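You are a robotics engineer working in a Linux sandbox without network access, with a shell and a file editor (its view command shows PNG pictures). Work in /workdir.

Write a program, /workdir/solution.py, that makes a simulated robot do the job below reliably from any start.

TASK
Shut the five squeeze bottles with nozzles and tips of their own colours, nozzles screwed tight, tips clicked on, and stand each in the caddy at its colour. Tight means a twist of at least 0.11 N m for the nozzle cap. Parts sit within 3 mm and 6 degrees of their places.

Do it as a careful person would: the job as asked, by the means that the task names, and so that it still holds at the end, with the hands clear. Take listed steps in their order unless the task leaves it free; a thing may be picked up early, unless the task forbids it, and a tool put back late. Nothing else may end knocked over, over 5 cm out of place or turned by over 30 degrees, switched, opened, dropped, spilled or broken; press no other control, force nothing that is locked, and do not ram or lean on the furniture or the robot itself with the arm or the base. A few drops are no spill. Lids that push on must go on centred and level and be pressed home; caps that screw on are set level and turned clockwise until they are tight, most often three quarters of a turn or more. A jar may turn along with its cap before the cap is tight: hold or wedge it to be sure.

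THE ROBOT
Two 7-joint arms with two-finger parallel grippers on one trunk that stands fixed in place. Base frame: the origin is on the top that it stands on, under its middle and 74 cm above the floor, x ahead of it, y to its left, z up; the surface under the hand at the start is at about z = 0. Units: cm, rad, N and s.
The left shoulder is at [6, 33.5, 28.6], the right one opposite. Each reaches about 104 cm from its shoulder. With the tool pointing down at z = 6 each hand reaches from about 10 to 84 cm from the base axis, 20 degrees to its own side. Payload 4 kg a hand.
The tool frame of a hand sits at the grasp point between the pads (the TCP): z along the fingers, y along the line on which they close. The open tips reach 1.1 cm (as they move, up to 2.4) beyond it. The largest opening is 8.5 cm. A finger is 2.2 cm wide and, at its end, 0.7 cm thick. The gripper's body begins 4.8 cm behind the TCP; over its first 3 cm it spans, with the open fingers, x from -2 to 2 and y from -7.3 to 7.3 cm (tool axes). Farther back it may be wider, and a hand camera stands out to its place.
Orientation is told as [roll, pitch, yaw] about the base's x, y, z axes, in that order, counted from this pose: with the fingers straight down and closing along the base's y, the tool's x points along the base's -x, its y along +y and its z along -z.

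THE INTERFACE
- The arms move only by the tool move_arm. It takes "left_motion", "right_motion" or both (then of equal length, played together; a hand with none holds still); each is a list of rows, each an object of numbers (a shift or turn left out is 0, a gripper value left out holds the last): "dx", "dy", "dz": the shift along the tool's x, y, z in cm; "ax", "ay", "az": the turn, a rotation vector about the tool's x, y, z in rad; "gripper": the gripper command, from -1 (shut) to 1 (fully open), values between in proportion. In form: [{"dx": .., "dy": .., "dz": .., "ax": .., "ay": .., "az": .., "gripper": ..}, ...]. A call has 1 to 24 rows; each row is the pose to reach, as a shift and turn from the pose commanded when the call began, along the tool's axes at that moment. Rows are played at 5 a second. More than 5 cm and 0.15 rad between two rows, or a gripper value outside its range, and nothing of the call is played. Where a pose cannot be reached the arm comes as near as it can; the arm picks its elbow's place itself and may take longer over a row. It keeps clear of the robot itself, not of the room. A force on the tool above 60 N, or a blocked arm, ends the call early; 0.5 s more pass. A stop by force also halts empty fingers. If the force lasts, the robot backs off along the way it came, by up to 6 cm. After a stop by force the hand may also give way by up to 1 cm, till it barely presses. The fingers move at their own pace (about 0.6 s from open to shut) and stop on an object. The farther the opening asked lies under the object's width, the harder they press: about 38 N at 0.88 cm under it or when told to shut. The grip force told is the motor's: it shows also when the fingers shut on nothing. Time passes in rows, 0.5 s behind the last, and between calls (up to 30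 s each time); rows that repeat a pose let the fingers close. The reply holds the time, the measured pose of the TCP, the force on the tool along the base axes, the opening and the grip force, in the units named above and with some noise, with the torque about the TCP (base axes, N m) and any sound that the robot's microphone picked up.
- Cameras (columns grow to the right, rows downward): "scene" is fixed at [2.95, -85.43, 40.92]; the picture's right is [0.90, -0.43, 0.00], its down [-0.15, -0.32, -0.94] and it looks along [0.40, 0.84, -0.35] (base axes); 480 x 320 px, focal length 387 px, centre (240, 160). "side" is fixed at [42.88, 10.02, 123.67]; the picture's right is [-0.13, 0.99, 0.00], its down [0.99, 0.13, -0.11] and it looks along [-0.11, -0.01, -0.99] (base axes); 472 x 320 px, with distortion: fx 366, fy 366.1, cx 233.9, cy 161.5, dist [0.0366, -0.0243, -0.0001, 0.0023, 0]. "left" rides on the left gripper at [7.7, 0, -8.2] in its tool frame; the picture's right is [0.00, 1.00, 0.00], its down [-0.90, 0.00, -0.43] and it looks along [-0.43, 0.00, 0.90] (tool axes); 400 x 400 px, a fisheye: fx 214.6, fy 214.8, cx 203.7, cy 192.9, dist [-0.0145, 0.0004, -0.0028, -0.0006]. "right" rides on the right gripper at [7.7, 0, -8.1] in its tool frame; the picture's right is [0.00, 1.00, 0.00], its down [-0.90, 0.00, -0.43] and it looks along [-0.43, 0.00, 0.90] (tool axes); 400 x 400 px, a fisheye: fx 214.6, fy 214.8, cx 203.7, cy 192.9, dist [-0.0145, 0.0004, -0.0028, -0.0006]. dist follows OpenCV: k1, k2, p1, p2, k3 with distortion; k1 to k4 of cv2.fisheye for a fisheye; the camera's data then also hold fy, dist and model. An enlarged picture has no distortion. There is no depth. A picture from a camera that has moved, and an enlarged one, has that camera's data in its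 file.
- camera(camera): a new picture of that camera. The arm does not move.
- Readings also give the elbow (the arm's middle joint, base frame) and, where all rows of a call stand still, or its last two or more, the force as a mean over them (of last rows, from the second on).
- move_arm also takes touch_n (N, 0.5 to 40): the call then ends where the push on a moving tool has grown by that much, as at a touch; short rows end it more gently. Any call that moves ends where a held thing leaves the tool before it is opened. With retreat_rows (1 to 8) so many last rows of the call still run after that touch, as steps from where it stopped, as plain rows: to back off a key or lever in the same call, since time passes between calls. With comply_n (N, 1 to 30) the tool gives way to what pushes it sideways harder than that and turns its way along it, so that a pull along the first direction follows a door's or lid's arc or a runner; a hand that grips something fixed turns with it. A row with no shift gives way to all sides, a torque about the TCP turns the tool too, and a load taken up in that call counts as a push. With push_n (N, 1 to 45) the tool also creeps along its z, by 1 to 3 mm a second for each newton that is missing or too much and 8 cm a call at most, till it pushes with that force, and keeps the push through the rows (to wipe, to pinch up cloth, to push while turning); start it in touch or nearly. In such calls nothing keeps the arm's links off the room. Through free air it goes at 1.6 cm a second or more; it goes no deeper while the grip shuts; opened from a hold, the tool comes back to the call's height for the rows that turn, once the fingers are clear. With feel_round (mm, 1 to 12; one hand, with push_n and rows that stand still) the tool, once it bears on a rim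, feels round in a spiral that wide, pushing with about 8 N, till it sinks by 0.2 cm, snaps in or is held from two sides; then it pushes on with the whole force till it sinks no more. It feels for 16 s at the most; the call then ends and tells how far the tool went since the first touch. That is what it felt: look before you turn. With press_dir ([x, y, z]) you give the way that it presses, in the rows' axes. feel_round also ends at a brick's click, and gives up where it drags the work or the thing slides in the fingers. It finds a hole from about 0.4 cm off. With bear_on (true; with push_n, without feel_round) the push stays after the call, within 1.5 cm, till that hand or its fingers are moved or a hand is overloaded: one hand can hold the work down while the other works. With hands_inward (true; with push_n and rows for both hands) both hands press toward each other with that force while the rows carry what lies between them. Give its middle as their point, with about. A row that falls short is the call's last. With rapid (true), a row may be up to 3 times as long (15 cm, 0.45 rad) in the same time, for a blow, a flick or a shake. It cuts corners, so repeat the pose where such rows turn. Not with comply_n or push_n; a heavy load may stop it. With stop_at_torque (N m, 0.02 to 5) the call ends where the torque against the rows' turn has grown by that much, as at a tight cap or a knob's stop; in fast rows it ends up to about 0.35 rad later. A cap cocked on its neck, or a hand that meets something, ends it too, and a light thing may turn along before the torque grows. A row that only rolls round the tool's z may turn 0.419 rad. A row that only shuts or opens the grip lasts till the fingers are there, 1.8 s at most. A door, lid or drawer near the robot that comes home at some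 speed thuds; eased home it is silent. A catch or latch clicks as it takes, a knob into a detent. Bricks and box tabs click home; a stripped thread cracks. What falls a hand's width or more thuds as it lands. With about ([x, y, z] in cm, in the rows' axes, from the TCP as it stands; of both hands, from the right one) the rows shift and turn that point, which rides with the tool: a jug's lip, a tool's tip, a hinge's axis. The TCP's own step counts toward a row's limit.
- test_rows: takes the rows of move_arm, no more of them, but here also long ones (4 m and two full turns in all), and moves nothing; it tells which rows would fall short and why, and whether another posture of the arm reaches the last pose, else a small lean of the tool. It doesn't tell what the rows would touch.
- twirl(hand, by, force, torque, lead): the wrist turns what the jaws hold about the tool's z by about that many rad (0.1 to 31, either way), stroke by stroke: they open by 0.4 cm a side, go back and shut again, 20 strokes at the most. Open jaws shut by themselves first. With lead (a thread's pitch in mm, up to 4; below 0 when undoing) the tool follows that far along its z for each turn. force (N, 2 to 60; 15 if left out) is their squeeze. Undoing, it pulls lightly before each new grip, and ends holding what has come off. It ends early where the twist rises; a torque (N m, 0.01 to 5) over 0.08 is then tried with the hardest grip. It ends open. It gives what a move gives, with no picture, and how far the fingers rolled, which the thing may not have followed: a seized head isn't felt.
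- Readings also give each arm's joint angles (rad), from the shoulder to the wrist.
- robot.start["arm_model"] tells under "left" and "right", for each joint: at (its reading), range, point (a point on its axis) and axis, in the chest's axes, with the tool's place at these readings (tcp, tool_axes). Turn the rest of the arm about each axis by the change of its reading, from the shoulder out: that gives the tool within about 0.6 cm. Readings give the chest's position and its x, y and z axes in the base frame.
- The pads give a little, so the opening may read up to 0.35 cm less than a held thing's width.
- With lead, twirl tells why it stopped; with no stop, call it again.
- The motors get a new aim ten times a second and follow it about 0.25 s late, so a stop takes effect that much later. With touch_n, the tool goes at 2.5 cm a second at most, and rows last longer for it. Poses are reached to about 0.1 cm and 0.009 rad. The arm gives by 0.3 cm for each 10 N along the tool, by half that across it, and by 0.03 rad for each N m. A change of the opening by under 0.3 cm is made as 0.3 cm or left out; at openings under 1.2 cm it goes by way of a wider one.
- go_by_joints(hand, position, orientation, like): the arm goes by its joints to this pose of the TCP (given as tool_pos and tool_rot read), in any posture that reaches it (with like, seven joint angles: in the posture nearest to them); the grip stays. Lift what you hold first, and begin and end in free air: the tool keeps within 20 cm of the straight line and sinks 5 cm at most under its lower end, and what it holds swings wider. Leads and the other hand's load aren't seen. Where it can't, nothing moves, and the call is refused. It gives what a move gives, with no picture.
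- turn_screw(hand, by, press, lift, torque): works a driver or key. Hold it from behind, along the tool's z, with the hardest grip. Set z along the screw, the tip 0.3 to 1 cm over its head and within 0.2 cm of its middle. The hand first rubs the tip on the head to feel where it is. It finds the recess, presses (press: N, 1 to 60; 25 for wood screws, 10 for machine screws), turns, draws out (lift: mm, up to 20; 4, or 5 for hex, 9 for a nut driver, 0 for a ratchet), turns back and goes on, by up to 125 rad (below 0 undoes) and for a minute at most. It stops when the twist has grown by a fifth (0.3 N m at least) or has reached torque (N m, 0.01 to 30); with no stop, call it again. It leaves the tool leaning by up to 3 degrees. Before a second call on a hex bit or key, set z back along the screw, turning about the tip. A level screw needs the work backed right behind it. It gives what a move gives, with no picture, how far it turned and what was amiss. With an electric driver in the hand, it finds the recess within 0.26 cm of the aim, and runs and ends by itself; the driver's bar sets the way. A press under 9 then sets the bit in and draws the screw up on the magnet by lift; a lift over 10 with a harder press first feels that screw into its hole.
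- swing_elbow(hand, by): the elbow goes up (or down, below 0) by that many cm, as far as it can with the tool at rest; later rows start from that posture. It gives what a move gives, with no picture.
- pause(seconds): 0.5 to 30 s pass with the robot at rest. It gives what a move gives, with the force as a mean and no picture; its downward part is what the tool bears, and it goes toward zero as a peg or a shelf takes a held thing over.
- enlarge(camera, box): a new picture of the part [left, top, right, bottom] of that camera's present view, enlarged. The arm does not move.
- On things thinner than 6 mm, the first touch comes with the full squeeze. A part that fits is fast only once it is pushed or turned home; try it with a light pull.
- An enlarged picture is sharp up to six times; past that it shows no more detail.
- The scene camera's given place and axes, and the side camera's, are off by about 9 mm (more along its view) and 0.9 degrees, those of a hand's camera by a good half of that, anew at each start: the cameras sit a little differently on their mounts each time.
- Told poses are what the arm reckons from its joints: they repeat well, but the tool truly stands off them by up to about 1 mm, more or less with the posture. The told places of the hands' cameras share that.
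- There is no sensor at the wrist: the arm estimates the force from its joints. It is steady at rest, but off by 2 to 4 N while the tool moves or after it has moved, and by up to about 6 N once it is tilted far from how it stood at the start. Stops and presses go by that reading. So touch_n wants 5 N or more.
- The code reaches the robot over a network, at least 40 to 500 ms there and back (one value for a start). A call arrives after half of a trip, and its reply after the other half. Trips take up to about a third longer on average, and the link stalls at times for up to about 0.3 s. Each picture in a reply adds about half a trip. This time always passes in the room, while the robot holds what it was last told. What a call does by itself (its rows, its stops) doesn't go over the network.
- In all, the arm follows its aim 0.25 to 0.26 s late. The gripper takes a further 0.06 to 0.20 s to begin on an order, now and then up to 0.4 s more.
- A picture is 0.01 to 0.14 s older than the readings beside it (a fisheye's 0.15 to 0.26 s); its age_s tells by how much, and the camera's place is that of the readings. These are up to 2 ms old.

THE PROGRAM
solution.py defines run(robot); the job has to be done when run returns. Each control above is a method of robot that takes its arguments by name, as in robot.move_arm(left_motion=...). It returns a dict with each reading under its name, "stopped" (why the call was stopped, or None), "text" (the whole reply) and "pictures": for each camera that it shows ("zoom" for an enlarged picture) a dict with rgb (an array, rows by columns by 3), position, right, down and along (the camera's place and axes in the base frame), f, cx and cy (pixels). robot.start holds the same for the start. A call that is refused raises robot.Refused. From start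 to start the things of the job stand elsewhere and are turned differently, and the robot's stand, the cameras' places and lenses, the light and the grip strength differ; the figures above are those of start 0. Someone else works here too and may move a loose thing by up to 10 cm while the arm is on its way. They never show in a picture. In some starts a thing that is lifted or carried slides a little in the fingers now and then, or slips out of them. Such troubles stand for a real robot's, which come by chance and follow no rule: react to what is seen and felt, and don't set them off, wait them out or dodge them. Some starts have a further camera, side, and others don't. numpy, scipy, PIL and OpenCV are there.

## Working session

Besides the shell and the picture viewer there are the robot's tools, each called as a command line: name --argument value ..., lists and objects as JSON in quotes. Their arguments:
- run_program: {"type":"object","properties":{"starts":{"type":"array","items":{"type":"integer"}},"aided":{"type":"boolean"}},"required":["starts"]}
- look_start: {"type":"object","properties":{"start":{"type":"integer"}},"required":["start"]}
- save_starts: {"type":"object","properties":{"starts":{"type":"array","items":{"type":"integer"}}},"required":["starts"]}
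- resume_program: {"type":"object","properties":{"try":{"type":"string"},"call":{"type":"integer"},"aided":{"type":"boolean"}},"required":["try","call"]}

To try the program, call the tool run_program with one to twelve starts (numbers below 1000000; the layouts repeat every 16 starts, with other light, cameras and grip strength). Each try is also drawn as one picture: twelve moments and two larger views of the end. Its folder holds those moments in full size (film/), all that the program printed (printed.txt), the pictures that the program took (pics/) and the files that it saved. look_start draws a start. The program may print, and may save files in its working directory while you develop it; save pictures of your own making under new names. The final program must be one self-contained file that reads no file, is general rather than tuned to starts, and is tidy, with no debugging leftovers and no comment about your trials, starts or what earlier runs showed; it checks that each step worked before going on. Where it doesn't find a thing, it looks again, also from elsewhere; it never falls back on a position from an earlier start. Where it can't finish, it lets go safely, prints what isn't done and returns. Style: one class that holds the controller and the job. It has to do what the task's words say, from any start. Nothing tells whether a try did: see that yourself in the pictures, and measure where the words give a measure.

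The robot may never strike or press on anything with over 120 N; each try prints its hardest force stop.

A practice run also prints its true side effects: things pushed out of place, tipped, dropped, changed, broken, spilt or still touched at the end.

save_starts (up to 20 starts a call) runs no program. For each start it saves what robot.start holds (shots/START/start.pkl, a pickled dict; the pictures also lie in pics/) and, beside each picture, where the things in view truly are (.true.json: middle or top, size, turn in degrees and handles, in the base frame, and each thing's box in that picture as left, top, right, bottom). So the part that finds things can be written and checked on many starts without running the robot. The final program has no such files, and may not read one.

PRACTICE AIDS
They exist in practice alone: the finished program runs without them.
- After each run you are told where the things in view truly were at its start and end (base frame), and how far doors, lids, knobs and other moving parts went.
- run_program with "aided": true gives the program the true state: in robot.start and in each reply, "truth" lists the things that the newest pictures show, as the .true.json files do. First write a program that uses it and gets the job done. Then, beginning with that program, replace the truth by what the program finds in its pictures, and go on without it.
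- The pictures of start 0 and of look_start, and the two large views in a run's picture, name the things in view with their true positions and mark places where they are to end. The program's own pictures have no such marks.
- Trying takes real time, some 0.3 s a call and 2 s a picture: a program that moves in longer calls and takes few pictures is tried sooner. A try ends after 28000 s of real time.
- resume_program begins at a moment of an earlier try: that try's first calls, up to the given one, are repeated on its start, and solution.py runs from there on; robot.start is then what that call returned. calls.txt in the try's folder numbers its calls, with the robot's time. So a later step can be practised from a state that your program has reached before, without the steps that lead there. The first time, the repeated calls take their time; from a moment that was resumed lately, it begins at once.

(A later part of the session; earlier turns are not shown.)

```bash
cd /workdir && cat src/20_arm.py
```

```text
class Setback(Exception):
    """A step did not work; the job takes stock and tries again."""


class NoWay(Setback):
    """An arm finds no way to a pose."""


class OutOfReach(Setback):
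    """A thing cannot be found or grasped as things stand."""


class BottleJob:
    """The controller of the two arms and the job that they do."""

    def __init__(self, robot):
        self.robot = robot
        self.reading = robot.start
        chest = np.array(robot.start['chest position'])
        arms = robot.start['arm_model']
        self.shoulder = {h: chest + [*arms[h]['point'][0][:2], arms[h]['point'][1][2]] for h in HANDS}
        self.joint_range = {h: np.array(arms[h]['range']) for h in HANDS}
        self.fisheye = {h: robot.start['pictures'][h] for h in HANDS}
        self.lens_mount = {h: np.linalg.inv(self.tool(h)) @ camera_pose(self.fisheye[h]) for h in HANDS}
        self.lens_error = {h: np.eye(4) for h in HANDS}
        self.held = dict.fromkeys(HANDS)        # each hand's load, in its tool frame
        self.grip_width = {}
        self.at_work = False                    # whether the left hand holds its bottle ready for the right one
        self.things = {}                        # what lies on the table, by kind and colour
        self.lost = set()
        self.misses = []                        # places where a closer look found nothing
        self.caddy = self.furniture = self.heights = self.swollen = None
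        self.failed_grasps = []
        self.surveys = 0
        self.snapped = self.giving_up = self.caddy_in_doubt = False

    # ------------------------------------------------------------------ readings and plain moves

    def call(self, control, **arguments):
        try:
            reply = getattr(self.robot, control)(**arguments)
        except self.robot.Refused as refusal:
            raise Setback(f'{control} was refused: {refusal}') from None
        if 'left_tool_pos' in reply:
            self.reading = reply
        self.snapped |= any(sound in str(reply.get('heard')) for sound in ('snap', 'click'))
        for hand in HANDS:
            if self.held[hand] and self.opening(hand) < self.grip_width[hand] - .7:
                thing = self.let_go(hand)
                self.lost.add(key_of(thing))
                raise Setback(f'the {thing.colour} {thing.kind} slipped out of the {hand} hand')
        return reply

    def tool(self, hand):
        axes = Rotation.from_euler('xyz', self.reading[f'{hand}_tool_rot']).as_matrix() @ FINGERS_DOWN
        return pose_of(self.reading[f'{hand}_tool_pos'], axes)

    def joints(self, hand):
        return np.array(self.reading[f'{hand}_joint angles'])

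    def opening(self, hand):
        return self.reading[f'{hand}_gripper_width']

    def error_to(self, hand, pose):
        """The shift and the turn from the tool to a pose, in the tool's axes."""
        delta = np.linalg.inv(self.tool(hand)) @ pose
        return delta[:3, 3], Rotation.from_matrix(delta[:3, :3]).as_rotvec()

    def move(self, hand, pose, step=3., **options):
        """Moves in a straight line and tells why the move was stopped, if it was."""
        shift, twist = self.error_to(hand, pose)
        count = int(min(24, 1 + max(np.linalg.norm(shift) / step, np.linalg.norm(twist) / 0.12)))
        rows = [dict(zip(('dx', 'dy', 'dz', 'ax', 'ay', 'az'), (np.r_[shift, twist] * k / count).tolist()))
                for k in range(1, count + 1)]
        return self.call('move_arm', **{f'{hand}_motion': rows}, **options)['stopped']

    def go(self, hand, pose, tolerance=None):
        """Moves through free air; with a tolerance, corrects until the reading is that near."""
        for _ in range(4):
            stopped = self.move(hand, pose)
            if stopped:
                raise Setback(f'the {hand} hand was stopped: {stopped}')
            shift, twist = map(np.linalg.norm, self.error_to(hand, pose))
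            if shift < (tolerance or 0.5) and twist < 0.03:
                return
        if shift > 0.5 or twist > 0.05:
            raise Setback(f'the {hand} hand falls short')

    def feel(self, hand, pose, step=.3):
        """Moves gently until the pose or a touch, and tells how far from the pose it ends."""
        self.move(hand, pose, step, touch_n=8)
        return np.linalg.norm(self.error_to(hand, pose)[0])

    def grip(self, hand, width):
        command = float(np.clip(2 * width / FULL_OPENING - 1, -1, 1))
        self.call('move_arm', **{f'{hand}_motion': [{'gripper': command}] * 2})
        return self.opening(hand)

    def load(self, hand):
        """What the hand holds, in the base frame."""
        return moved(self.held[hand], self.tool(hand))

    def take_hold(self, hand, thing):
        self.held[hand] = moved(thing, np.linalg.inv(self.tool(hand)))
        self.grip_width[hand] = self.opening(hand)

    def let_go(self, hand):
        """Counts the hand's load among the things on the table again."""
        thing = self.things[key_of(self.held[hand])] = self.load(hand)
        self.held[hand] = None
        self.at_work &= hand != 'left'
        return thing

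    # ------------------------------------------------------------------ kinematics and ways

    def inverse(self, hand, poses):
        """Joint angles (poses, postures, 7) for all elbow swings and both shoulder branches."""
        axes = poses[:, None, :3, :3]
        line = poses[:, None, :3, 3] - WRIST_TO_TCP * axes[..., 2] - self.shoulder[hand]
        length = np.linalg.norm(line, axis=-1, keepdims=True)
        along = line / length
        cosine = np.clip((UPPER_ARM ** 2 + length ** 2 - FOREARM ** 2) / (2 * UPPER_ARM * length), -1, 1)
        lean = UP + [0, .3 * SIDE[hand], 0]
        high = unit(lean - (along @ lean)[..., None] * along)
        out = np.cos(SWINGS)[:, None] * high + np.sin(SWINGS)[:, None] * np.cross(along, high)
        sine = np.sqrt(1 - cosine ** 2)
        upper, across = cosine * along + sine * out, sine * along - cosine * out
        bend = np.arccos(np.clip(np.sum(unit(line - UPPER_ARM * upper) * upper, -1), -1, 1))
        frame = np.stack([across, np.cross(upper, across), upper], -1)
        wrist = np.swapaxes(frame @ turns(1, bend), -1, -2) @ axes @ np.diag([-1., -1., 1.])

        def zyz(m, sign):
            return [np.arctan2(sign * m[..., 1, 2], sign * m[..., 0, 2]),
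                    sign * np.arccos(np.clip(m[..., 2, 2], -1, 1)),
                    np.arctan2(sign * m[..., 2, 1], -sign * m[..., 2, 0])]

        return np.stack(zyz(frame, BRANCHES) + [bend] + zyz(wrist, 1), -1) * JOINT_SIGNS[hand]

    def forward(self, hand, joints):
        """The tool's pose, and points along the middle of the arm's links, for joint angles (..., 7)."""
        a = np.moveaxis(joints * JOINT_SIGNS[hand], -1, 0)
        upper = turns(2, a[0]) @ turns(1, a[1]) @ turns(2, a[2])
        fore = upper @ turns(1, a[3])
        axes = fore @ turns(2, a[4]) @ turns(1, a[5]) @ turns(2, a[6]) @ np.diag([-1., -1., 1.])
        elbow = self.shoulder[hand] + UPPER_ARM * upper[..., 2]
        wrist = elbow + FOREARM * fore[..., 2]
        pose = np.zeros(joints.shape[:-1] + (4, 4))
        pose[..., :3, :3], pose[..., :3, 3], pose[..., 3, 3] = axes, wrist + WRIST_TO_TCP * axes[..., 2], 1
        links = [start[..., None, :] + np.array(steps)[:, None] * frame[..., None, :, 2] for start, frame, steps in (
            (elbow, upper, range(-20, 0, 5)), (elbow, fore, range(0, 31, 5)), (wrist, axes, range(0, 17, 4)))]
        return pose, np.concatenate(links, -2)

    def headroom(self, points, margin):
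        """How far sets of points (..., n, 3) stay above everything on the table, past a margin to all sides."""
        if margin not in self.swollen:
            sizes = {tuple(1 + 2 * np.ceil(margin / CELL * heading(a)[:2] - .3).astype(int)) for a in (.26, .79, 1.31)}
            self.swollen[margin] = np.max([cv2.dilate(self.heights, np.ones(size, np.uint8)) for size in sizes], 0)
        return (points[..., 2] - self.swollen[margin][cells(points)]).min(-1) - margin

    def hand_room(self, poses, opening):
        """The headroom of the hand at these poses."""
        pads, body = hand_points(opening)
        return np.minimum(self.headroom(carried(poses, pads), PAD_MARGIN), self.headroom(carried(poses, body), .7))

    def postures(self, hand, poses):
        """Joint angles at the first pose from which straight moves reach the others; best first, with costs."""
        joints = self.inverse(hand, np.array(poses))
        low, high = self.joint_range[hand].T
        margin = np.minimum(joints - low, high - joints).min((0, 2))
        smooth = np.abs(np.diff(joints, axis=0)).max((0, 2), initial=0) < 1.5
        free = (self.headroom(self.forward(hand, joints)[1], LINK_MARGIN) > 0).all(0)
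        straightest = joints[..., [3, 5]].min((0, 2))
        cost = (.8 * SWINGS ** 2 + .25 * np.abs(joints[0] - self.joints(hand)).max(-1)
                + 4 * np.maximum(0, .35 - margin) + 3 * np.maximum(0, .6 - straightest))
        order = [k for k in np.argsort(cost) if margin[k] > .08 and smooth[k] and free[k] and straightest[k] > .25]
        return joints[0, order], cost[order]

    def outside(self, hand, joints):
        """Points on the hand and on what it holds, and along the links, at these joint angles."""
        pose, links = self.forward(hand, joints)
        points = list(hand_points(self.opening(hand))) + ([surface(self.held[hand], 1.)] if self.held[hand] else [])
        return carried(pose, np.concatenate(points)), links

    def arm_gap(self, hand, path, other=None):
        """The least distance between this arm, along a path of joint angles, and the other one."""
        radii = (0, LINK_RADIUS)
        others = zip(self.outside(OTHER[hand], self.joints(OTHER[hand]) if other is None else other), radii)
        return min(cKDTree(theirs).query(mine.reshape(-1, 3), distance_upper_bound=20)[0].min() - a - b
                   for (theirs, a), (mine, b) in itertools.product(others, zip(self.outside(hand, path), radii)))

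    def ways(self, hand, goal):
        """Lists of joint angles that lead to the goal clear of the room; the simplest first.

        The first and the last leg of each are straight up and straight down.
        """
        low, high = self.joint_range[hand].T

        def raised(joints):
            pose = self.forward(hand, joints)[0]
            found = [joints]
            for options in self.inverse(hand, np.array([shifted(pose, UP * rise) for rise in range(5, 31, 5)])):
                nearest = options[np.argmin(np.abs(options - found[-1]).sum(1))]
                if np.abs(nearest - found[-1]).max() > .8 or np.minimum(nearest - low, high - nearest).min() < .03:
                    break
                found.append(nearest)
            return found

        def clear(a, b):
            points, links = self.outside(hand, between([a, b]))
            tcp = self.forward(hand, between([a, b]))[0][:, :3, 3]
            chord = unit(tcp[-1] - tcp[0] + 1e-6)
            return (self.headroom(points, TRAVEL_MARGIN).min() > 0 and self.headroom(links, LINK_MARGIN + 1.5).min() > 0
                    and np.linalg.norm(np.cross(tcp - tcp[0], chord), axis=1).max() < 17
                    and tcp[:, 2].min() > tcp[[0, -1], 2].min() - 4)

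        starts, ends = raised(self.joints(hand)), raised(goal)
        pairs = sorted(itertools.product(range(len(starts)), range(len(ends))), key=lambda pair: sum(pair) + .1 * max(pair))
        for i, k in pairs:
            if clear(starts[i], ends[k]):
                yield [starts[i], ends[k]]
        for i, k in pairs[::3]:
            for x, y, share in itertools.product((30, 40), (40, 15), (.5, 0, 1)):
                mixed = (1 - share) * starts[i] + share * ends[k]
                for options in self.inverse(hand, np.array([pose_of([x, y * SIDE[hand], 36], tool_axes(np.pi))])):
                    via = np.r_[options[np.argmin(np.abs(options - mixed)[:, :5].sum(1) + 2 * SWINGS ** 2), :6], mixed[6]]
                    if clear(starts[i], via) and clear(via, ends[k]):
                        yield [starts[i], via, ends[k]]

    def go_by_joints(self, hand, joints):
        pose = self.forward(hand, joints)[0]
        with warnings.catch_warnings():
            warnings.simplefilter('ignore')
            angles = Rotation.from_matrix(pose[:3, :3] @ FINGERS_DOWN).as_euler('xyz')
        return self.call('go_by_joints', hand=hand, position=pose[:3, 3].tolist(),
                         orientation=angles.tolist(), like=joints.tolist())['stopped']

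    def travel(self, hand, poses, together=False):
        """Takes the arm to the first pose, in a posture that also reaches the others.

        The other arm makes way where it has to, unless both are to work together.
        """
        shift, twist = self.error_to(hand, poses[0])
        for goal in self.postures(hand, poses)[0][:4]:
            if np.hypot(*shift[:2]) < 2.5 and np.linalg.norm(twist) < .3 and np.abs(goal - self.joints(hand)).max() < .8:
                return self.go(hand, poses[0])
            for way in itertools.islice(self.ways(hand, goal), 12):
                path = between([self.joints(hand), *way, goal])
                if together:
                    if self.arm_gap(hand, path) < min(2.5, self.arm_gap(hand, path[[0, -1]]) - .3):
                        continue
                else:
                    work = self.inverse(hand, np.array(poses))
                    work = work[:, np.argmin(np.abs(work[0] - goal).sum(1))]
                    if self.arm_gap(hand, np.r_[path, work]) < 5:
                        self.make_way(OTHER[hand], np.r_[path, work])
                if self.follow(hand, way):
                    return self.go(hand, poses[0])
        raise NoWay(f'the {hand} arm finds no way')

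    def follow(self, hand, way):
        """Goes along a way; tells whether the robot took all of its legs."""
        if np.abs(way[0] - self.joints(hand)).max() > .01:
            self.go(hand, self.forward(hand, way[0])[0])
        for joints in way[1:]:
            try:
                stopped = self.go_by_joints(hand, joints)
            except Setback:
                return False
            if stopped:
                raise Setback(f'the {hand} arm was stopped: {stopped}')
        return True

    def make_way(self, hand, path=None):
        """Parks the arm on its own side, clear of a path that the other arm is to take."""
        axes = self.tool(hand)[:3, :3]
        level = abs(axes[2, 2]) < .3
        places = [pose_of([x, y * SIDE[hand], 30 if level else 36],
                          tool_axes(-2. * SIDE[hand], -np.pi / 2) if level else tool_axes(-2.2 * SIDE[hand]))
                  for x, y in ((34, 36), (30, 52), (24, 66))]

        def gap(place):
            joints = self.postures(hand, [place])[0]
            if not len(joints):
                return -np.inf
            return 20 if path is None else self.arm_gap(OTHER[hand], path, joints[0])

        self.travel(hand, [max(places, key=lambda place: min(gap(place), 8))], together=True)

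    # ------------------------------------------------------------------ pictures

    def enlarge(self, hand, box):
        shot = self.call('enlarge', camera=hand, box=[int(round(v)) for v in box])['pictures']['zoom']
        return Record(hand=hand, rgb=shot['rgb'], f=shot['f'], centre=np.array([shot['cx'], shot['cy']]),
                      told=camera_pose(shot), hands=[(self.tool(h), self.opening(h)) for h in HANDS])

    def wide_view(self, hand):
        """Four enlarged quarters of the middle of the camera's view, joined into one picture."""
        self.call('pause', seconds=.5)
        cx, cy = self.fisheye[hand]['cx'], self.fisheye[hand]['cy']
        size, f = 840, 500.
        joined = np.zeros((size, size, 3), np.uint8)
        for sx, sy in itertools.product((-1, 1), (-1, 1)):
            tile = self.enlarge(hand, [*np.minimum([cx - sx, cy - sy], [cx + sx * 134, cy + sy * 134]),
                                       *np.maximum([cx - sx, cy - sy], [cx + sx * 134, cy + sy * 134])])
            scale = f / tile.f
            warp = np.c_[scale * np.eye(2), size / 2 - scale * tile.centre]
            part = np.s_[(sy > 0) * size // 2:(1 + (sy > 0)) * size // 2, (sx > 0) * size // 2:(1 + (sx > 0)) * size // 2]
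            joined[part] = cv2.warpAffine(tile.rgb, warp, (size, size))[part]
        return Record(hand=hand, rgb=joined, f=f, centre=np.full(2, size / 2), told=tile.told)

    def close_view(self, hand, point, radius):
        """An enlarged picture of the ball of that radius round the point."""
        self.call('pause', seconds=.5)
        x, y, z = self.tool(hand)[:3, :3].T @ (point - self.tool(hand)[:3, 3]) - LENS
        seen = np.array([y, -x * np.cos(LENS_SLANT) - z * np.sin(LENS_SLANT), z * np.cos(LENS_SLANT) - x * np.sin(LENS_SLANT)])
        camera = self.fisheye[hand]
        off = np.hypot(*seen[:2]) + 1e-9
        middle = [camera['cx'], camera['cy']] + camera['f'] * np.arctan2(off, seen[2]) * seen[:2] / off
        half = np.clip(camera['f'] * radius / np.linalg.norm(seen), 30, 120)
        middle = np.clip(middle, half, np.array(camera['rgb'].shape[1::-1]) - half)
        return self.enlarge(hand, [*(middle - half), *(middle + half)])
```

```bash
cd /workdir && cat src/30_see.py
```

```text
    def camera(self, view):
        return view.told @ self.lens_error[view.hand]

    def rays(self, view, pixels):
        camera = self.camera(view)
        rays = unit(np.c_[(pixels - view.centre + .5) / view.f, np.ones(len(pixels))]) @ camera[:3, :3].T
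        return np.broadcast_to(camera[:3, 3], rays.shape), rays

    def project(self, view, points):
        camera = self.camera(view)
        seen = (points - camera[:3, 3]) @ camera[:3, :3]
        return view.centre - .5 + view.f * seen[..., :2] / np.maximum(seen[..., 2:], 1e-3)

    def match_features(self, views):
        """Pairs of views with the pixels at which both show the same spots of the table top."""
        sift = cv2.SIFT_create(1500, contrastThreshold=.015, enable_precise_upscale=True)
        found = [sift.detectAndCompute(cv2.cvtColor(view.rgb, cv2.COLOR_RGB2GRAY), None) for view in views]
        pairs = []
        for (a, (spots_a, marks_a)), (b, (spots_b, marks_b)) in itertools.combinations(zip(views, found), 2):
            if min(len(spots_a), len(spots_b)) < 10:
                continue
            best = [m for m, n in cv2.BFMatcher().knnMatch(marks_a, marks_b, k=2) if m.distance < .75 * n.distance]
            at_a = np.array([spots_a[m.queryIdx].pt for m in best]).reshape(-1, 2)
            at_b = np.array([spots_b[m.trainIdx].pt for m in best]).reshape(-1, 2)
            points, miss = meet(*self.rays(a, at_a), *self.rays(b, at_b))
            good = (np.abs(miss) < 2.5) & (np.abs(points - [33, 0, 12]) < [45, 90, 16]).all(1)
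            if good.sum() >= 5:
                pairs.append((a, at_a[good], b, at_b[good]))
        return pairs

    def sight_pads(self, views):
        """Finds the edges of the open pads in the mean of one hand's views.

        Gives that view, in the tool's frame, the pixels, and a point and the direction of the edge for each.
        """
        hand, end = views[0].hand, finger_reach(FULL_OPENING)
        view = Record(hand=hand, rgb=np.mean([v.rgb for v in views], 0).astype(np.float32), f=views[0].f,
                      centre=views[0].centre, told=self.lens_mount[hand])
        edges = [((x, y, end), (1, 0, 0), (0, -.3 * y, 1)) for x in np.linspace(-.7, .6, 8) for y in (-4.25, 4.25)]
        edges += [((-1.1, y, end - z), (0, 0, 1), (-1, -.3 * y, 0)) for z in np.linspace(.5, 3.3, 12) for y in (-4.25, 4.25)]
        points, directions, outward = np.array(edges).transpose(1, 0, 2)
        outward = unit(outward)
        for span, width in ((1.8, .15), (.3, .06)):
            trials = points + np.array(list(itertools.product(np.linspace(-span, span, 25), repeat=3)))[:, None]
            contrast = np.log(self.brightness(view, trials + width * outward) / self.brightness(view, trials - width * outward))
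            points = trials[np.argmax(np.nan_to_num(contrast).mean(1))]
        across = points[:, None] + np.linspace(-.25, .25, 101)[:, None] * outward[:, None]
        profile = self.brightness(view, across)
        found = across[np.arange(len(points)), 6 + np.argmax(profile[:, 12:] - profile[:, :-12], 1)]
        return view, self.project(view, found), np.array(edges)[:, 0], directions

    def calibrate(self, views):
        """Finds how both cameras sit on their mounts, and gives the spots in space that this rests on."""
        pairs = self.match_features(views)
        pads = [self.sight_pads([view for view in views if view.hand == hand]) for hand in HANDS]
        weights = np.concatenate([np.full(len(pair[1]), min(1., np.sqrt(40 / len(pair[1])))) for pair in pairs])

        def spots():
            return [np.concatenate(part) for part in zip(*[
                meet(*self.rays(a, at_a), *self.rays(b, at_b)) for a, at_a, b, at_b in pairs])]

        def residuals(errors, scale):
            self.lens_error = {hand: pose_of(error[:3], turn(error[3:])) for hand, error in zip(HANDS, errors.reshape(2, 6))}
            edges = np.concatenate([meet(*self.rays(view, pixels), *edge)[1] for view, pixels, *edge in pads]) / .004
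            return np.r_[weights * softened(spots()[1] / scale), edges / (1 + edges ** 2) ** .25, errors / spread]

        errors, spread = np.zeros(12), np.tile(np.repeat([.5, .009], 3), 2)
        for scale in (.6, .2, .08):
            errors = least_squares(residuals, errors, args=(scale,), x_scale=spread, ftol=1e-5).x
        points, miss = spots()
        return points[np.abs(miss) < .15]

    # ------------------------------------------------------------------ outlines

    def blobs(self, view, colour):
        """The patches of one paint colour: their line of sight, solid angle and border pixels."""
        cache = vars(view).setdefault('blobs', {})
        if colour not in cache:
            cache[colour] = []
            for contour in cv2.findContours(paint_mask(view, colour), cv2.RETR_EXTERNAL, cv2.CHAIN_APPROX_NONE)[0]:
                moments = cv2.moments(contour)
                if moments['m00'] >= 20:
                    pixel = np.array([moments['m10'], moments['m01']]) / moments['m00']
                    border = contour[:, 0].astype(float)
                    inside = ((border > 1) & (border < len(view.rgb) - 2)).all(1)
                    slant = 1 + np.sum((pixel - view.centre) ** 2) / view.f ** 2
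                    cache[colour].append(Record(view=view, pixel=pixel, border=border[inside],
                                                angle=(moments['m00'] + len(border) / 2) / view.f ** 2 / slant ** 1.5))
        return cache[colour]

    def outline(self, views, colour, point, reach):
        """Rays along the borders of that colour's patches near the point, as rows of origin, direction, pixel size and side."""
        found = [np.zeros((0, 8))]
        for view in views:
            blobs = [blob for blob in self.blobs(view, colour) if passing(point, *self.rays(view, blob.pixel[None])) < .6 * reach]
            pixels = np.concatenate([np.zeros((0, 2))] + [blob.border for blob in blobs])
            pixels = pixels[passing(point, *self.rays(view, pixels)) < reach]
            if len(pixels) >= 12:
                found.append(self.sight_lines(view, pixels[::1 + len(pixels) // 60], point))
        return np.concatenate(found)

    def sight_lines(self, view, pixels, point):
        size = np.linalg.norm(point - self.camera(view)[:3, 3]) / view.f
        return np.c_[(*self.rays(view, pixels), np.full((len(pixels), 2), [size, view.hand == 'left']))]

    def silhouette(self, view, things):
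        """Points on the things' common outline that no hand hides, and the way outward at each."""
        eye, points, outward = self.camera(view)[:3, 3], [], []
        for thing in things:
            for piece in painted_pieces(thing):
                rings = carried(pose_of(thing.base, frame_about(thing.axis)), np.concatenate([r * CIRCLE + h * UP for h, r in piece]))
                hull = cv2.convexHull(np.float32(self.project(view, rings)), returnPoints=False)[:, 0]
                hull = rings[np.r_[hull, hull[0]]]
                length = np.r_[0, np.cumsum(np.linalg.norm(np.cross(np.diff(hull, axis=0), unit(hull[1:] - eye)), axis=1))]
                steps = np.arange(0, length[-1], .05 + .05 * RADIUS[thing.kind])
                points.append(np.transpose([np.interp(steps, length, coordinate) for coordinate in hull.T]))
                outward.append(unit(np.cross(np.roll(points[-1], -1, 0) - np.roll(points[-1], 1, 0), points[-1] - eye)))
        points, outward = np.concatenate(points), np.concatenate(outward)
        free = (np.abs(self.project(view, points) / len(view.rgb) - .5) < .48).all(1)
        for thing in things:
            pieces = painted_pieces(thing) + [NECK] * (thing.kind == 'bottle')
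            free &= ray_distance(eye, unit(points + .1 * outward - eye), thing.base, thing.axis, pieces) > .05
        sight = (points - .1 * outward)[:, None] + np.arange(.3, 9, .25)[:, None] * unit(eye - points)[:, None]
        for tool, opening in view.hands:
            free &= ~in_hand(carried(np.linalg.inv(tool), sight), opening).any(1)
        return points[free], outward[free]

    def edges(self, view, things, width):
        """Rays along the paint's edges within that width of where the things' outline should be, and the number looked for."""
        points, outward = self.silhouette(view, things)
        pixel = np.linalg.norm(middle(things[0]) - self.camera(view)[:3, 3]) / view.f
        offsets = pixel / 2 * np.arange(-int(2 * width / pixel) - 8, int(2 * width / pixel) + 9)
        pixels = self.project(view, points[:, None] + offsets[:, None] * outward[:, None])
        image = cv2.GaussianBlur(view.rgb.astype(np.float32), (0, 0), 1)
        profile = np.stack([map_coordinates(plane, np.moveaxis(pixels, -1, 0)[::-1], order=1, mode='nearest') for plane in cv2.split(image)], -1)
        hue = np.radians(np.mean(COLOURS[things[0].colour][0][:2]))
        paint = profile @ np.cos(hue - np.arange(3) * 2 * np.pi / 3) / (profile.max(-1) + 15)
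        score = (np.linalg.norm(profile[:, 5:-11] - profile[:, 11:-5], axis=-1) / (profile[:, 8:-8].max(-1) + 60)
                 * np.clip((paint[:, :-16] - paint[:, 16:]) / .2, 0, 1) * np.clip(paint[:, :-16] / .12, 0, 1))
        best = np.argmax(score * np.exp(-(offsets[8:-8] / width) ** 2 / 2), 1)
        found = np.flatnonzero((score[np.arange(len(best)), best] > .03) & (best > 0) & (best < score.shape[1] - 1))
        return self.sight_lines(view, pixels[found, 8 + best[found]], middle(things[0])), len(points)

    @staticmethod
    def misfit(things, lines, swell=0., shift=0.):
        """How far each ray lies off the things' common outline, in units of what is to be expected."""
        origins, rays, pixel = lines[:, :3] + lines[:, 7:] * shift, lines[:, 3:6], lines[:, 6]
        distance = np.min([ray_distance(origins, rays, t.base, t.axis, painted_pieces(t)) for t in things], 0)
        return (distance - pixel * swell) / (.03 + .8 * pixel)

    def fit(self, things, lines, leeway, scales, camera_leeway=0.):
        """Shifts and tilts the things into an outline; gives them and how many of its rays they explain.

        leeway tells how far (cm, rad) they are expected to lie off; camera_leeway, how far the cameras disagree.
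        Blur swells or shrinks an outline by a pixel or so, which is fitted too.
        """
        frames = [frame_about(thing.axis)[:, :2] for thing in things]
        spread = np.r_[np.tile(np.repeat(leeway, (3, 2)), len(things)), [camera_leeway] * 3 * bool(camera_leeway), .6]
        weight = min(1., np.sqrt(100 / (1 + len(lines))))

        def placed(x):
            out = [moved(pointed(thing, unit(thing.axis + frame @ change[3:])), pose_of(change[:3]))
                   for thing, frame, change in zip(things, frames, x[:5 * len(things)].reshape(-1, 5))]
            return out, (x[-1], x[-4:-1] if camera_leeway else 0.)

        def residuals(x, scale):
            trial, flaws = placed(x)
            return np.r_[weight * softened(self.misfit(trial, lines, *flaws) / scale), x / spread / scale]

        x = np.zeros(len(spread))
        for scale in scales:
            x = least_squares(residuals, x, args=(scale,), diff_step=1e-4, x_scale=np.minimum(spread, .3), ftol=1e-3, max_nfev=25).x
        fitted, flaws = placed(x)
        return fitted, np.sum(np.exp(-self.misfit(fitted, lines, *flaws) ** 2 / 2))

    def track(self, things, views, leeway, camera_leeway=0.):
        """Fits things whose places are roughly known to close views; gives them and the share of their outline that shows."""
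        fitted = things
        for width, scales in ((.3 + leeway[0], (3.,)), (.45, (3., 1.5)), (.25, (3., 1.))):
            lines, counts = zip(*[self.edges(view, fitted, width) for view in views])
            fitted, explained = self.fit(things, np.concatenate(lines), leeway, scales, camera_leeway)
        return fitted, explained / (sum(counts) + 5)

    def locate(self, like, point, views):
        """The ways in which a thing near the point may lie or stand, each with the share of the outline it explains."""
        bottle = like.kind == 'bottle'
        outline = self.outline(views, like.colour, point, {'bottle': 11., 'nozzle': 3.6, 'tip': 1.9}[like.kind])
        if not len(outline):
            return []
        here = moved(like, pose_of(point - middle(like)))
        starts = [moved(pointed(here, axis), pose_of(along * axis)) for axis in CIRCLE[::6] for along in (-1.5, 0, 1.5)[1 - bottle:2 + bottle]]
        starts.sort(key=lambda start: np.log1p((self.misfit([start], outline) / 4) ** 2).mean())
        rough = [self.fit([start], outline, (1., .3), (8., 3.)) for start in starts[:4 if bottle else 2]]
        ways = look_alikes(max(rough, key=lambda result: result[1])[0][0]) + [pointed(here, UP)] + [pointed(here, -UP)] * (not bottle)
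        if bottle:
            ways[-1].base[2] = min(ways[-1].base[2], BOARD_HEIGHT)
        results = [self.fit([way], outline, (2., .03 if stands(way) else .15), (3., 1.)) for way in ways]
        return [(self.right_way_round(thing, views), explained / len(outline)) for (thing,), explained in results]

    def right_way_round(self, thing, views):
        """Tells a tip's ends apart by the seam near the closed one and the hole in the open one."""
        if thing.kind != 'tip':
            return thing
        heights, angles = np.arange(.33, 1.58, .025), np.linspace(-.9, .9, 9)
        ring = CIRCLE @ frame_about(thing.axis).T
        evidence = []
        for view in views:
            eye = unit(self.camera(view)[:3, 3] - middle(thing))
            facing = eye @ thing.axis
            front = unit(eye - facing * thing.axis)
            arc = RADIUS['tip'] * (np.outer(np.cos(angles), front) + np.outer(np.sin(angles), np.cross(thing.axis, front)))
            shade = np.log(self.brightness(view, thing.base + heights[:, None, None] * thing.axis + arc)).mean(1)
            groove = np.minimum(shade[:-10], shade[10:]) - shade[5:-5]
            seam, mirrored = (groove[np.abs(heights[5:-5] - h) < .17].max() for h in (TIP_SEAM, LENGTH['tip'] - TIP_SEAM))
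            end = thing.base + (facing > 0) * LENGTH['tip'] * thing.axis
            hole = np.log(self.brightness(view, end + .45 * ring) / self.brightness(view, end + .1 * ring)).mean()
            evidence.append(seam - mirrored - np.sign(facing) * max(0, abs(facing) - .5) * (min(hole, .6) - .15))
        return thing if np.nansum(evidence) >= 0 else pointed(thing, -thing.axis)

    def spots(self, views, colour):
        """Places where patches of one colour from several views meet: (point, area, views), largest first."""
        blobs = [blob for view in views for blob in self.blobs(view, colour)]
        if len(blobs) < 2:
            return []
        origins, rays = (np.concatenate(part) for part in zip(*[self.rays(b.view, b.pixel[None]) for b in blobs]))
        angles = np.array([blob.angle for blob in blobs])
        number = np.array([[view is blob.view for view in views].index(True) for blob in blobs])
        a, b = np.triu_indices(len(blobs), 1)
        points, miss = meet(origins[a], rays[a], origins[b], rays[b])
        keep = ((np.linalg.norm(origins[a] - origins[b], axis=1) > 6) & (np.abs(miss) < 2.5)
                & (np.abs(points - [33, 0, 6]) < [42, 85, 7]).all(1))
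        points, a, b = points[keep], a[keep], b[keep]
        areas = angles * np.sum((points[:, None] - origins) ** 2, -1)
        area = np.sqrt(areas[np.arange(len(a)), a] * areas[np.arange(len(a)), b])[:, None]
        off = passing(points[:, None], origins, rays) / (.2 + .035 * area)
        weights = np.exp(-off ** 2 - np.log(areas / area) ** 2) * (area > .7) * (area < 70)
        found = []
        while len(points) and weights.sum(1).max() > 1.:
            best = np.argmax(weights.sum(1))
            members = weights[best] > .1
            if len(set(number[members])) > 1:
                across = weights[best, :, None, None] * (np.eye(3) - rays[:, :, None] * rays[:, None])
                point = np.linalg.solve(across.sum(0) + 1e-6 * np.eye(3), np.einsum('nij,nj->i', across, origins))
                found.append((point, np.median(areas[best, members]), [views[n] for n in set(number[members])]))
            weights[:, members] = 0
        return sorted(found, key=lambda spot: -spot[1])

    # ------------------------------------------------------------------ the table top

    def from_above(self, view, image, height, corner=MAP_CORNER, cell=CELL, shape=MAP_SHAPE):
        """An image of the view, laid out on a level plane like the height map."""
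        camera = self.camera(view)
        plane = np.column_stack([[0, cell, 0], [cell, 0, 0], [*corner, height] - camera[:3, 3]])
        lens = np.array([[view.f, 0, view.centre[0] - .5], [0, view.f, view.centre[1] - .5], [0, 0, 1]])
        warp = lens @ camera[:3, :3].T @ plane
        ahead = np.add.outer(warp[2, 1] * np.arange(shape[0]), warp[2, 0] * np.arange(shape[1])) + warp[2, 2] > 1
        return cv2.warpPerspective(image, warp, shape[::-1], flags=cv2.INTER_LINEAR | cv2.WARP_INVERSE_MAP) * ahead

    def brightness(self, view, points):
        """The picture's brightness at these points; not a number where it does not show them."""
        grey = cv2.cvtColor(view.rgb, cv2.COLOR_RGB2GRAY).astype(np.float32) + 4
        return map_coordinates(grey, np.moveaxis(self.project(view, points), -1, 0)[::-1], order=1, cval=np.nan)

    def find_leaflet(self, points):
        """The heights of the leaflet, a leaning sheet among the spots, and of the sill and window behind it."""
        width, depth, height = LEAFLET_SIZE
        points = points[points[:, 2] > 1.5]
        trios = points[np.random.default_rng(0).integers(len(points), size=(3000, 3))]
        normals = np.cross(trios[:, 1] - trios[:, 0], trios[:, 2] - trios[:, 0])
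        normals *= np.sign(normals[:, 2:]) / (np.linalg.norm(normals, axis=1, keepdims=True) + 1e-9)
        near = np.abs(points @ normals.T - np.sum(normals * trios[:, 0], 1)) < .3
        on_sheet = points[near[:, np.argmax(near.sum(0) * (np.abs(normals[:, 2] - .5) < .2))]]
        if len(on_sheet) < 25:
            raise Setback('the leaflet was not found')
        centre = np.median(on_sheet, 0)
        on_sheet = on_sheet[cKDTree(on_sheet).query(on_sheet, 4)[0][:, -1] < 4]
        normal = np.linalg.svd(on_sheet - on_sheet.mean(0), full_matrices=False)[2][2]
        normal *= np.sign(normal[2])
        back = -unit(normal[:2])
        side = np.array([-back[1], back[0]])
        slope = np.hypot(*normal[:2]) / normal[2]
        front = on_sheet.mean(0)[:2] @ back - on_sheet[:, 2].mean() / slope
        low, high = np.sort(on_sheet[:, :2] @ side)[[1, -2]]
        margin = max(1., width - 1.2 - (high - low))
        behind, along = map_points() @ back - front, map_points() @ side
        sheet = (behind > -.3) & (behind < depth) & (along > low - margin) & (along < high + margin)
        heights = np.where(sheet, np.clip(behind * slope + .8, 0, height), 0)
        sill = map_points()[..., 0] - (centre[0] - centre[2] / slope + depth + 1.5)
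        return np.maximum(heights, np.where(sill > 11, 150, np.where(sill > 0, 18, 0)))

    def find_caddy(self, views):
        """The caddy's pose from its row of labels, and the place in that row of each colour."""
        labels = [(colour, point) for colour in COLOURS for point, area, _ in self.spots(views, colour)
                  if abs(point[2] - CADDY_SIZE[2]) < .45 and 3 < area < 8]
        points = np.array([point[:2] for _, point in labels])
        rows = []
            along = unit(b - a)
            for first in range(-2, 2):
                slots = np.rint((points - a) @ along / HOLE_PITCH) + first
                members = (np.linalg.norm(a + np.outer(slots - first, along * HOLE_PITCH) - points, axis=1) < .45) & (np.abs(slots) <= 2)
                if len(set(slots[members])) >= 3:
                    step, origin = np.polyfit(slots[members], points[members], 1)
                    axes = turn(UP * azimuth_of(step))
                    pose = pose_of([*origin, 0] + axes[:, 1] * (LABEL_TO_HOLE - HOLE_TO_MIDDLE), axes)
                    rims = sum(self.rim_contrast(views, self.hole(pose, slot)) for slot in range(-2, 3))
                    rows.append((rims + .1 * members.sum(), pose, {labels[k][0]: slots[k] for k in np.flatnonzero(members)}))
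        if not rows:
            raise Setback('the caddy was not found')
        _, pose, slots = max(rows, key=lambda row: row[0])
        missing = [colour for colour in COLOURS if colour not in slots]

        def seen(colour, slot):
            label = self.hole(pose, slot) - LABEL_TO_HOLE * pose[:3, 1] + np.outer(np.linspace(-1.5, 1.5, 7), pose[:3, 0])
            return sum(self.coverage(view, colour, label) for view in views)

        orders = itertools.permutations([slot for slot in range(-2, 3) if slot not in slots.values()], len(missing))
        slots.update(zip(missing, max(orders, key=lambda order: sum(map(seen, missing, order)))))
        return Record(pose=pose, slots=slots)

    @staticmethod
    def hole(pose, slot):
        return carried(pose, np.array([[slot * HOLE_PITCH, HOLE_TO_MIDDLE, CADDY_SIZE[2]]]))[0]

    def rim_contrast(self, views, centres, width=.3, ring=CIRCLE):
        """How well a hole's rim, light outside and dark inside, shows round each centre."""
        steps = [np.log(self.brightness(view, centres[..., None, :] + (HOLE_RADIUS + width) * ring)
                        / self.brightness(view, centres[..., None, :] + (HOLE_RADIUS - width) * ring)) for view in views]
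        return np.nan_to_num(np.clip(steps, -.1, .5)).mean((0, -1))

    def coverage(self, view, colour, points):
        """The share of the points at which the view shows that colour."""
        pixels = np.rint(self.project(view, points)).astype(int)
        inside = ((pixels >= 0) & (pixels < len(view.rgb))).all(1)
        return paint_mask(view, colour)[pixels[inside, 1], pixels[inside, 0]].sum() / len(points)

    def table_maps(self, views):
        """Maps of the table top, without the caddy and the paint: how warm its colour is, and dark dots on it."""
        box = carried(self.caddy.pose, np.array(list(itertools.product((-.51, .51), (-.53, .53), (0, 1)))) * CADDY_SIZE)
        slopes, dark, known = np.zeros((2,) + MAP_SHAPE, np.float32), 0, .5
        for view in views:
            plain = np.ones(view.rgb.shape[:2], np.uint8)
            cv2.fillConvexPoly(plain, cv2.convexHull(np.clip(self.project(view, box), -1e4, 1e4).astype(np.int32)), 0)
            plain &= 1 - cv2.dilate(np.max([paint_mask(view, colour) for colour in COLOURS], 0), np.ones((3, 3), np.uint8))
            red, _, blue = cv2.split(cv2.GaussianBlur(view.rgb, (0, 0), .7) + np.float32(8))
            around = cv2.medianBlur(np.uint8(red - 8), 15) + np.float32(8)
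            plain = self.from_above(view, np.float32(plain & (around > 70)), BOARD_HEIGHT) > .99
            warmth = cv2.GaussianBlur(self.from_above(view, np.log(red / blue), BOARD_HEIGHT), (0, 0), 1)
            slopes += np.gradient(warmth) * cv2.erode(np.uint8(plain), np.ones((5, 5), np.uint8))
            dark += plain * self.from_above(view, np.clip(1 - red / around, 0, .4), BOARD_HEIGHT + .25)
            known += plain
        ring = cv2.circle(np.zeros((11, 11), np.uint8), (5, 5), 4, 1)
        dark = np.float32(dark / known)
        return slopes / known, np.clip(dark - cv2.dilate(dark, ring), 0, .12)

    def find_boards(self, views):
        """The heights of the two wooden boards and of the pegs that stand on them."""
        slopes, dots = self.table_maps(views)
        slopes = [cv2.pyrDown(np.float32(s)) for s in slopes / np.maximum(np.hypot(*slopes), .05)]
        offsets = 2 * CELL * (np.stack(np.indices((95, 95)), -1) - 47)
        angles = np.arange(120) * np.pi / 120
        scores = []
        for angle in angles:
            board = np.clip(.5 + (BOARD_SIZE / 2 - np.abs(offsets @ turn(angle * UP)[:2, :2])).min(-1) / (2 * CELL), 0, 1)
            scores.append(sum(cv2.filter2D(slope, -1, edge) for slope, edge in zip(slopes, np.gradient(board))))
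        scores, heights = np.array(scores) * CELL / BOARD_SIZE.sum(), np.zeros(MAP_SHAPE, np.float32)
        for _ in range(2):
            k, *index = np.unravel_index(np.argmax(scores), scores.shape)
            if scores.max() < .2:
                break
            centre, axes = MAP_CORNER + 2 * CELL * np.array(index), turn(angles[k] * UP)[:2, :2]
            heights[(np.abs((map_points() - centre) @ axes) < BOARD_SIZE / 2).all(-1)] = BOARD_HEIGHT
            for peg in self.find_pegs(centre + ([(1, 1), (1, -1), (-1, -1), (-1, 1)] * BOARD_SIZE / 2) @ axes.T, dots):
                heights[np.linalg.norm(map_points() - peg, axis=-1) < .3] = BOARD_HEIGHT + PEG_HEIGHT
            scores[:, np.linalg.norm(map_points()[::2, ::2] - centre, axis=-1) < BOARD_SIZE.max() + 2] = 0
        return heights

    @staticmethod
    def find_pegs(corners, dots):
        """The row of five pegs along one side of a board, from a map of dark dots; empty if it has none."""
        rows = []
        for a, b in zip(corners, np.roll(corners, 1, 0)):
            along, inward = unit(b - a), unit(corners.mean(0) - (a + b) / 2)
            for shift, depth, skew in itertools.product(np.arange(-1, 1.1, .15), np.arange(3, 6, .15), (-.02, -.01, 0, .01, .02)):
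                rows.append((a + b) / 2 + shift * along + depth * inward + np.outer(np.arange(-2, 3) * PEG_PITCH, along + skew * inward))
        marks = dots[cells(np.array(rows))]
        best = np.argmax(marks.sum(1))
        return rows[best] if np.median(marks[best]) > .025 else []
```

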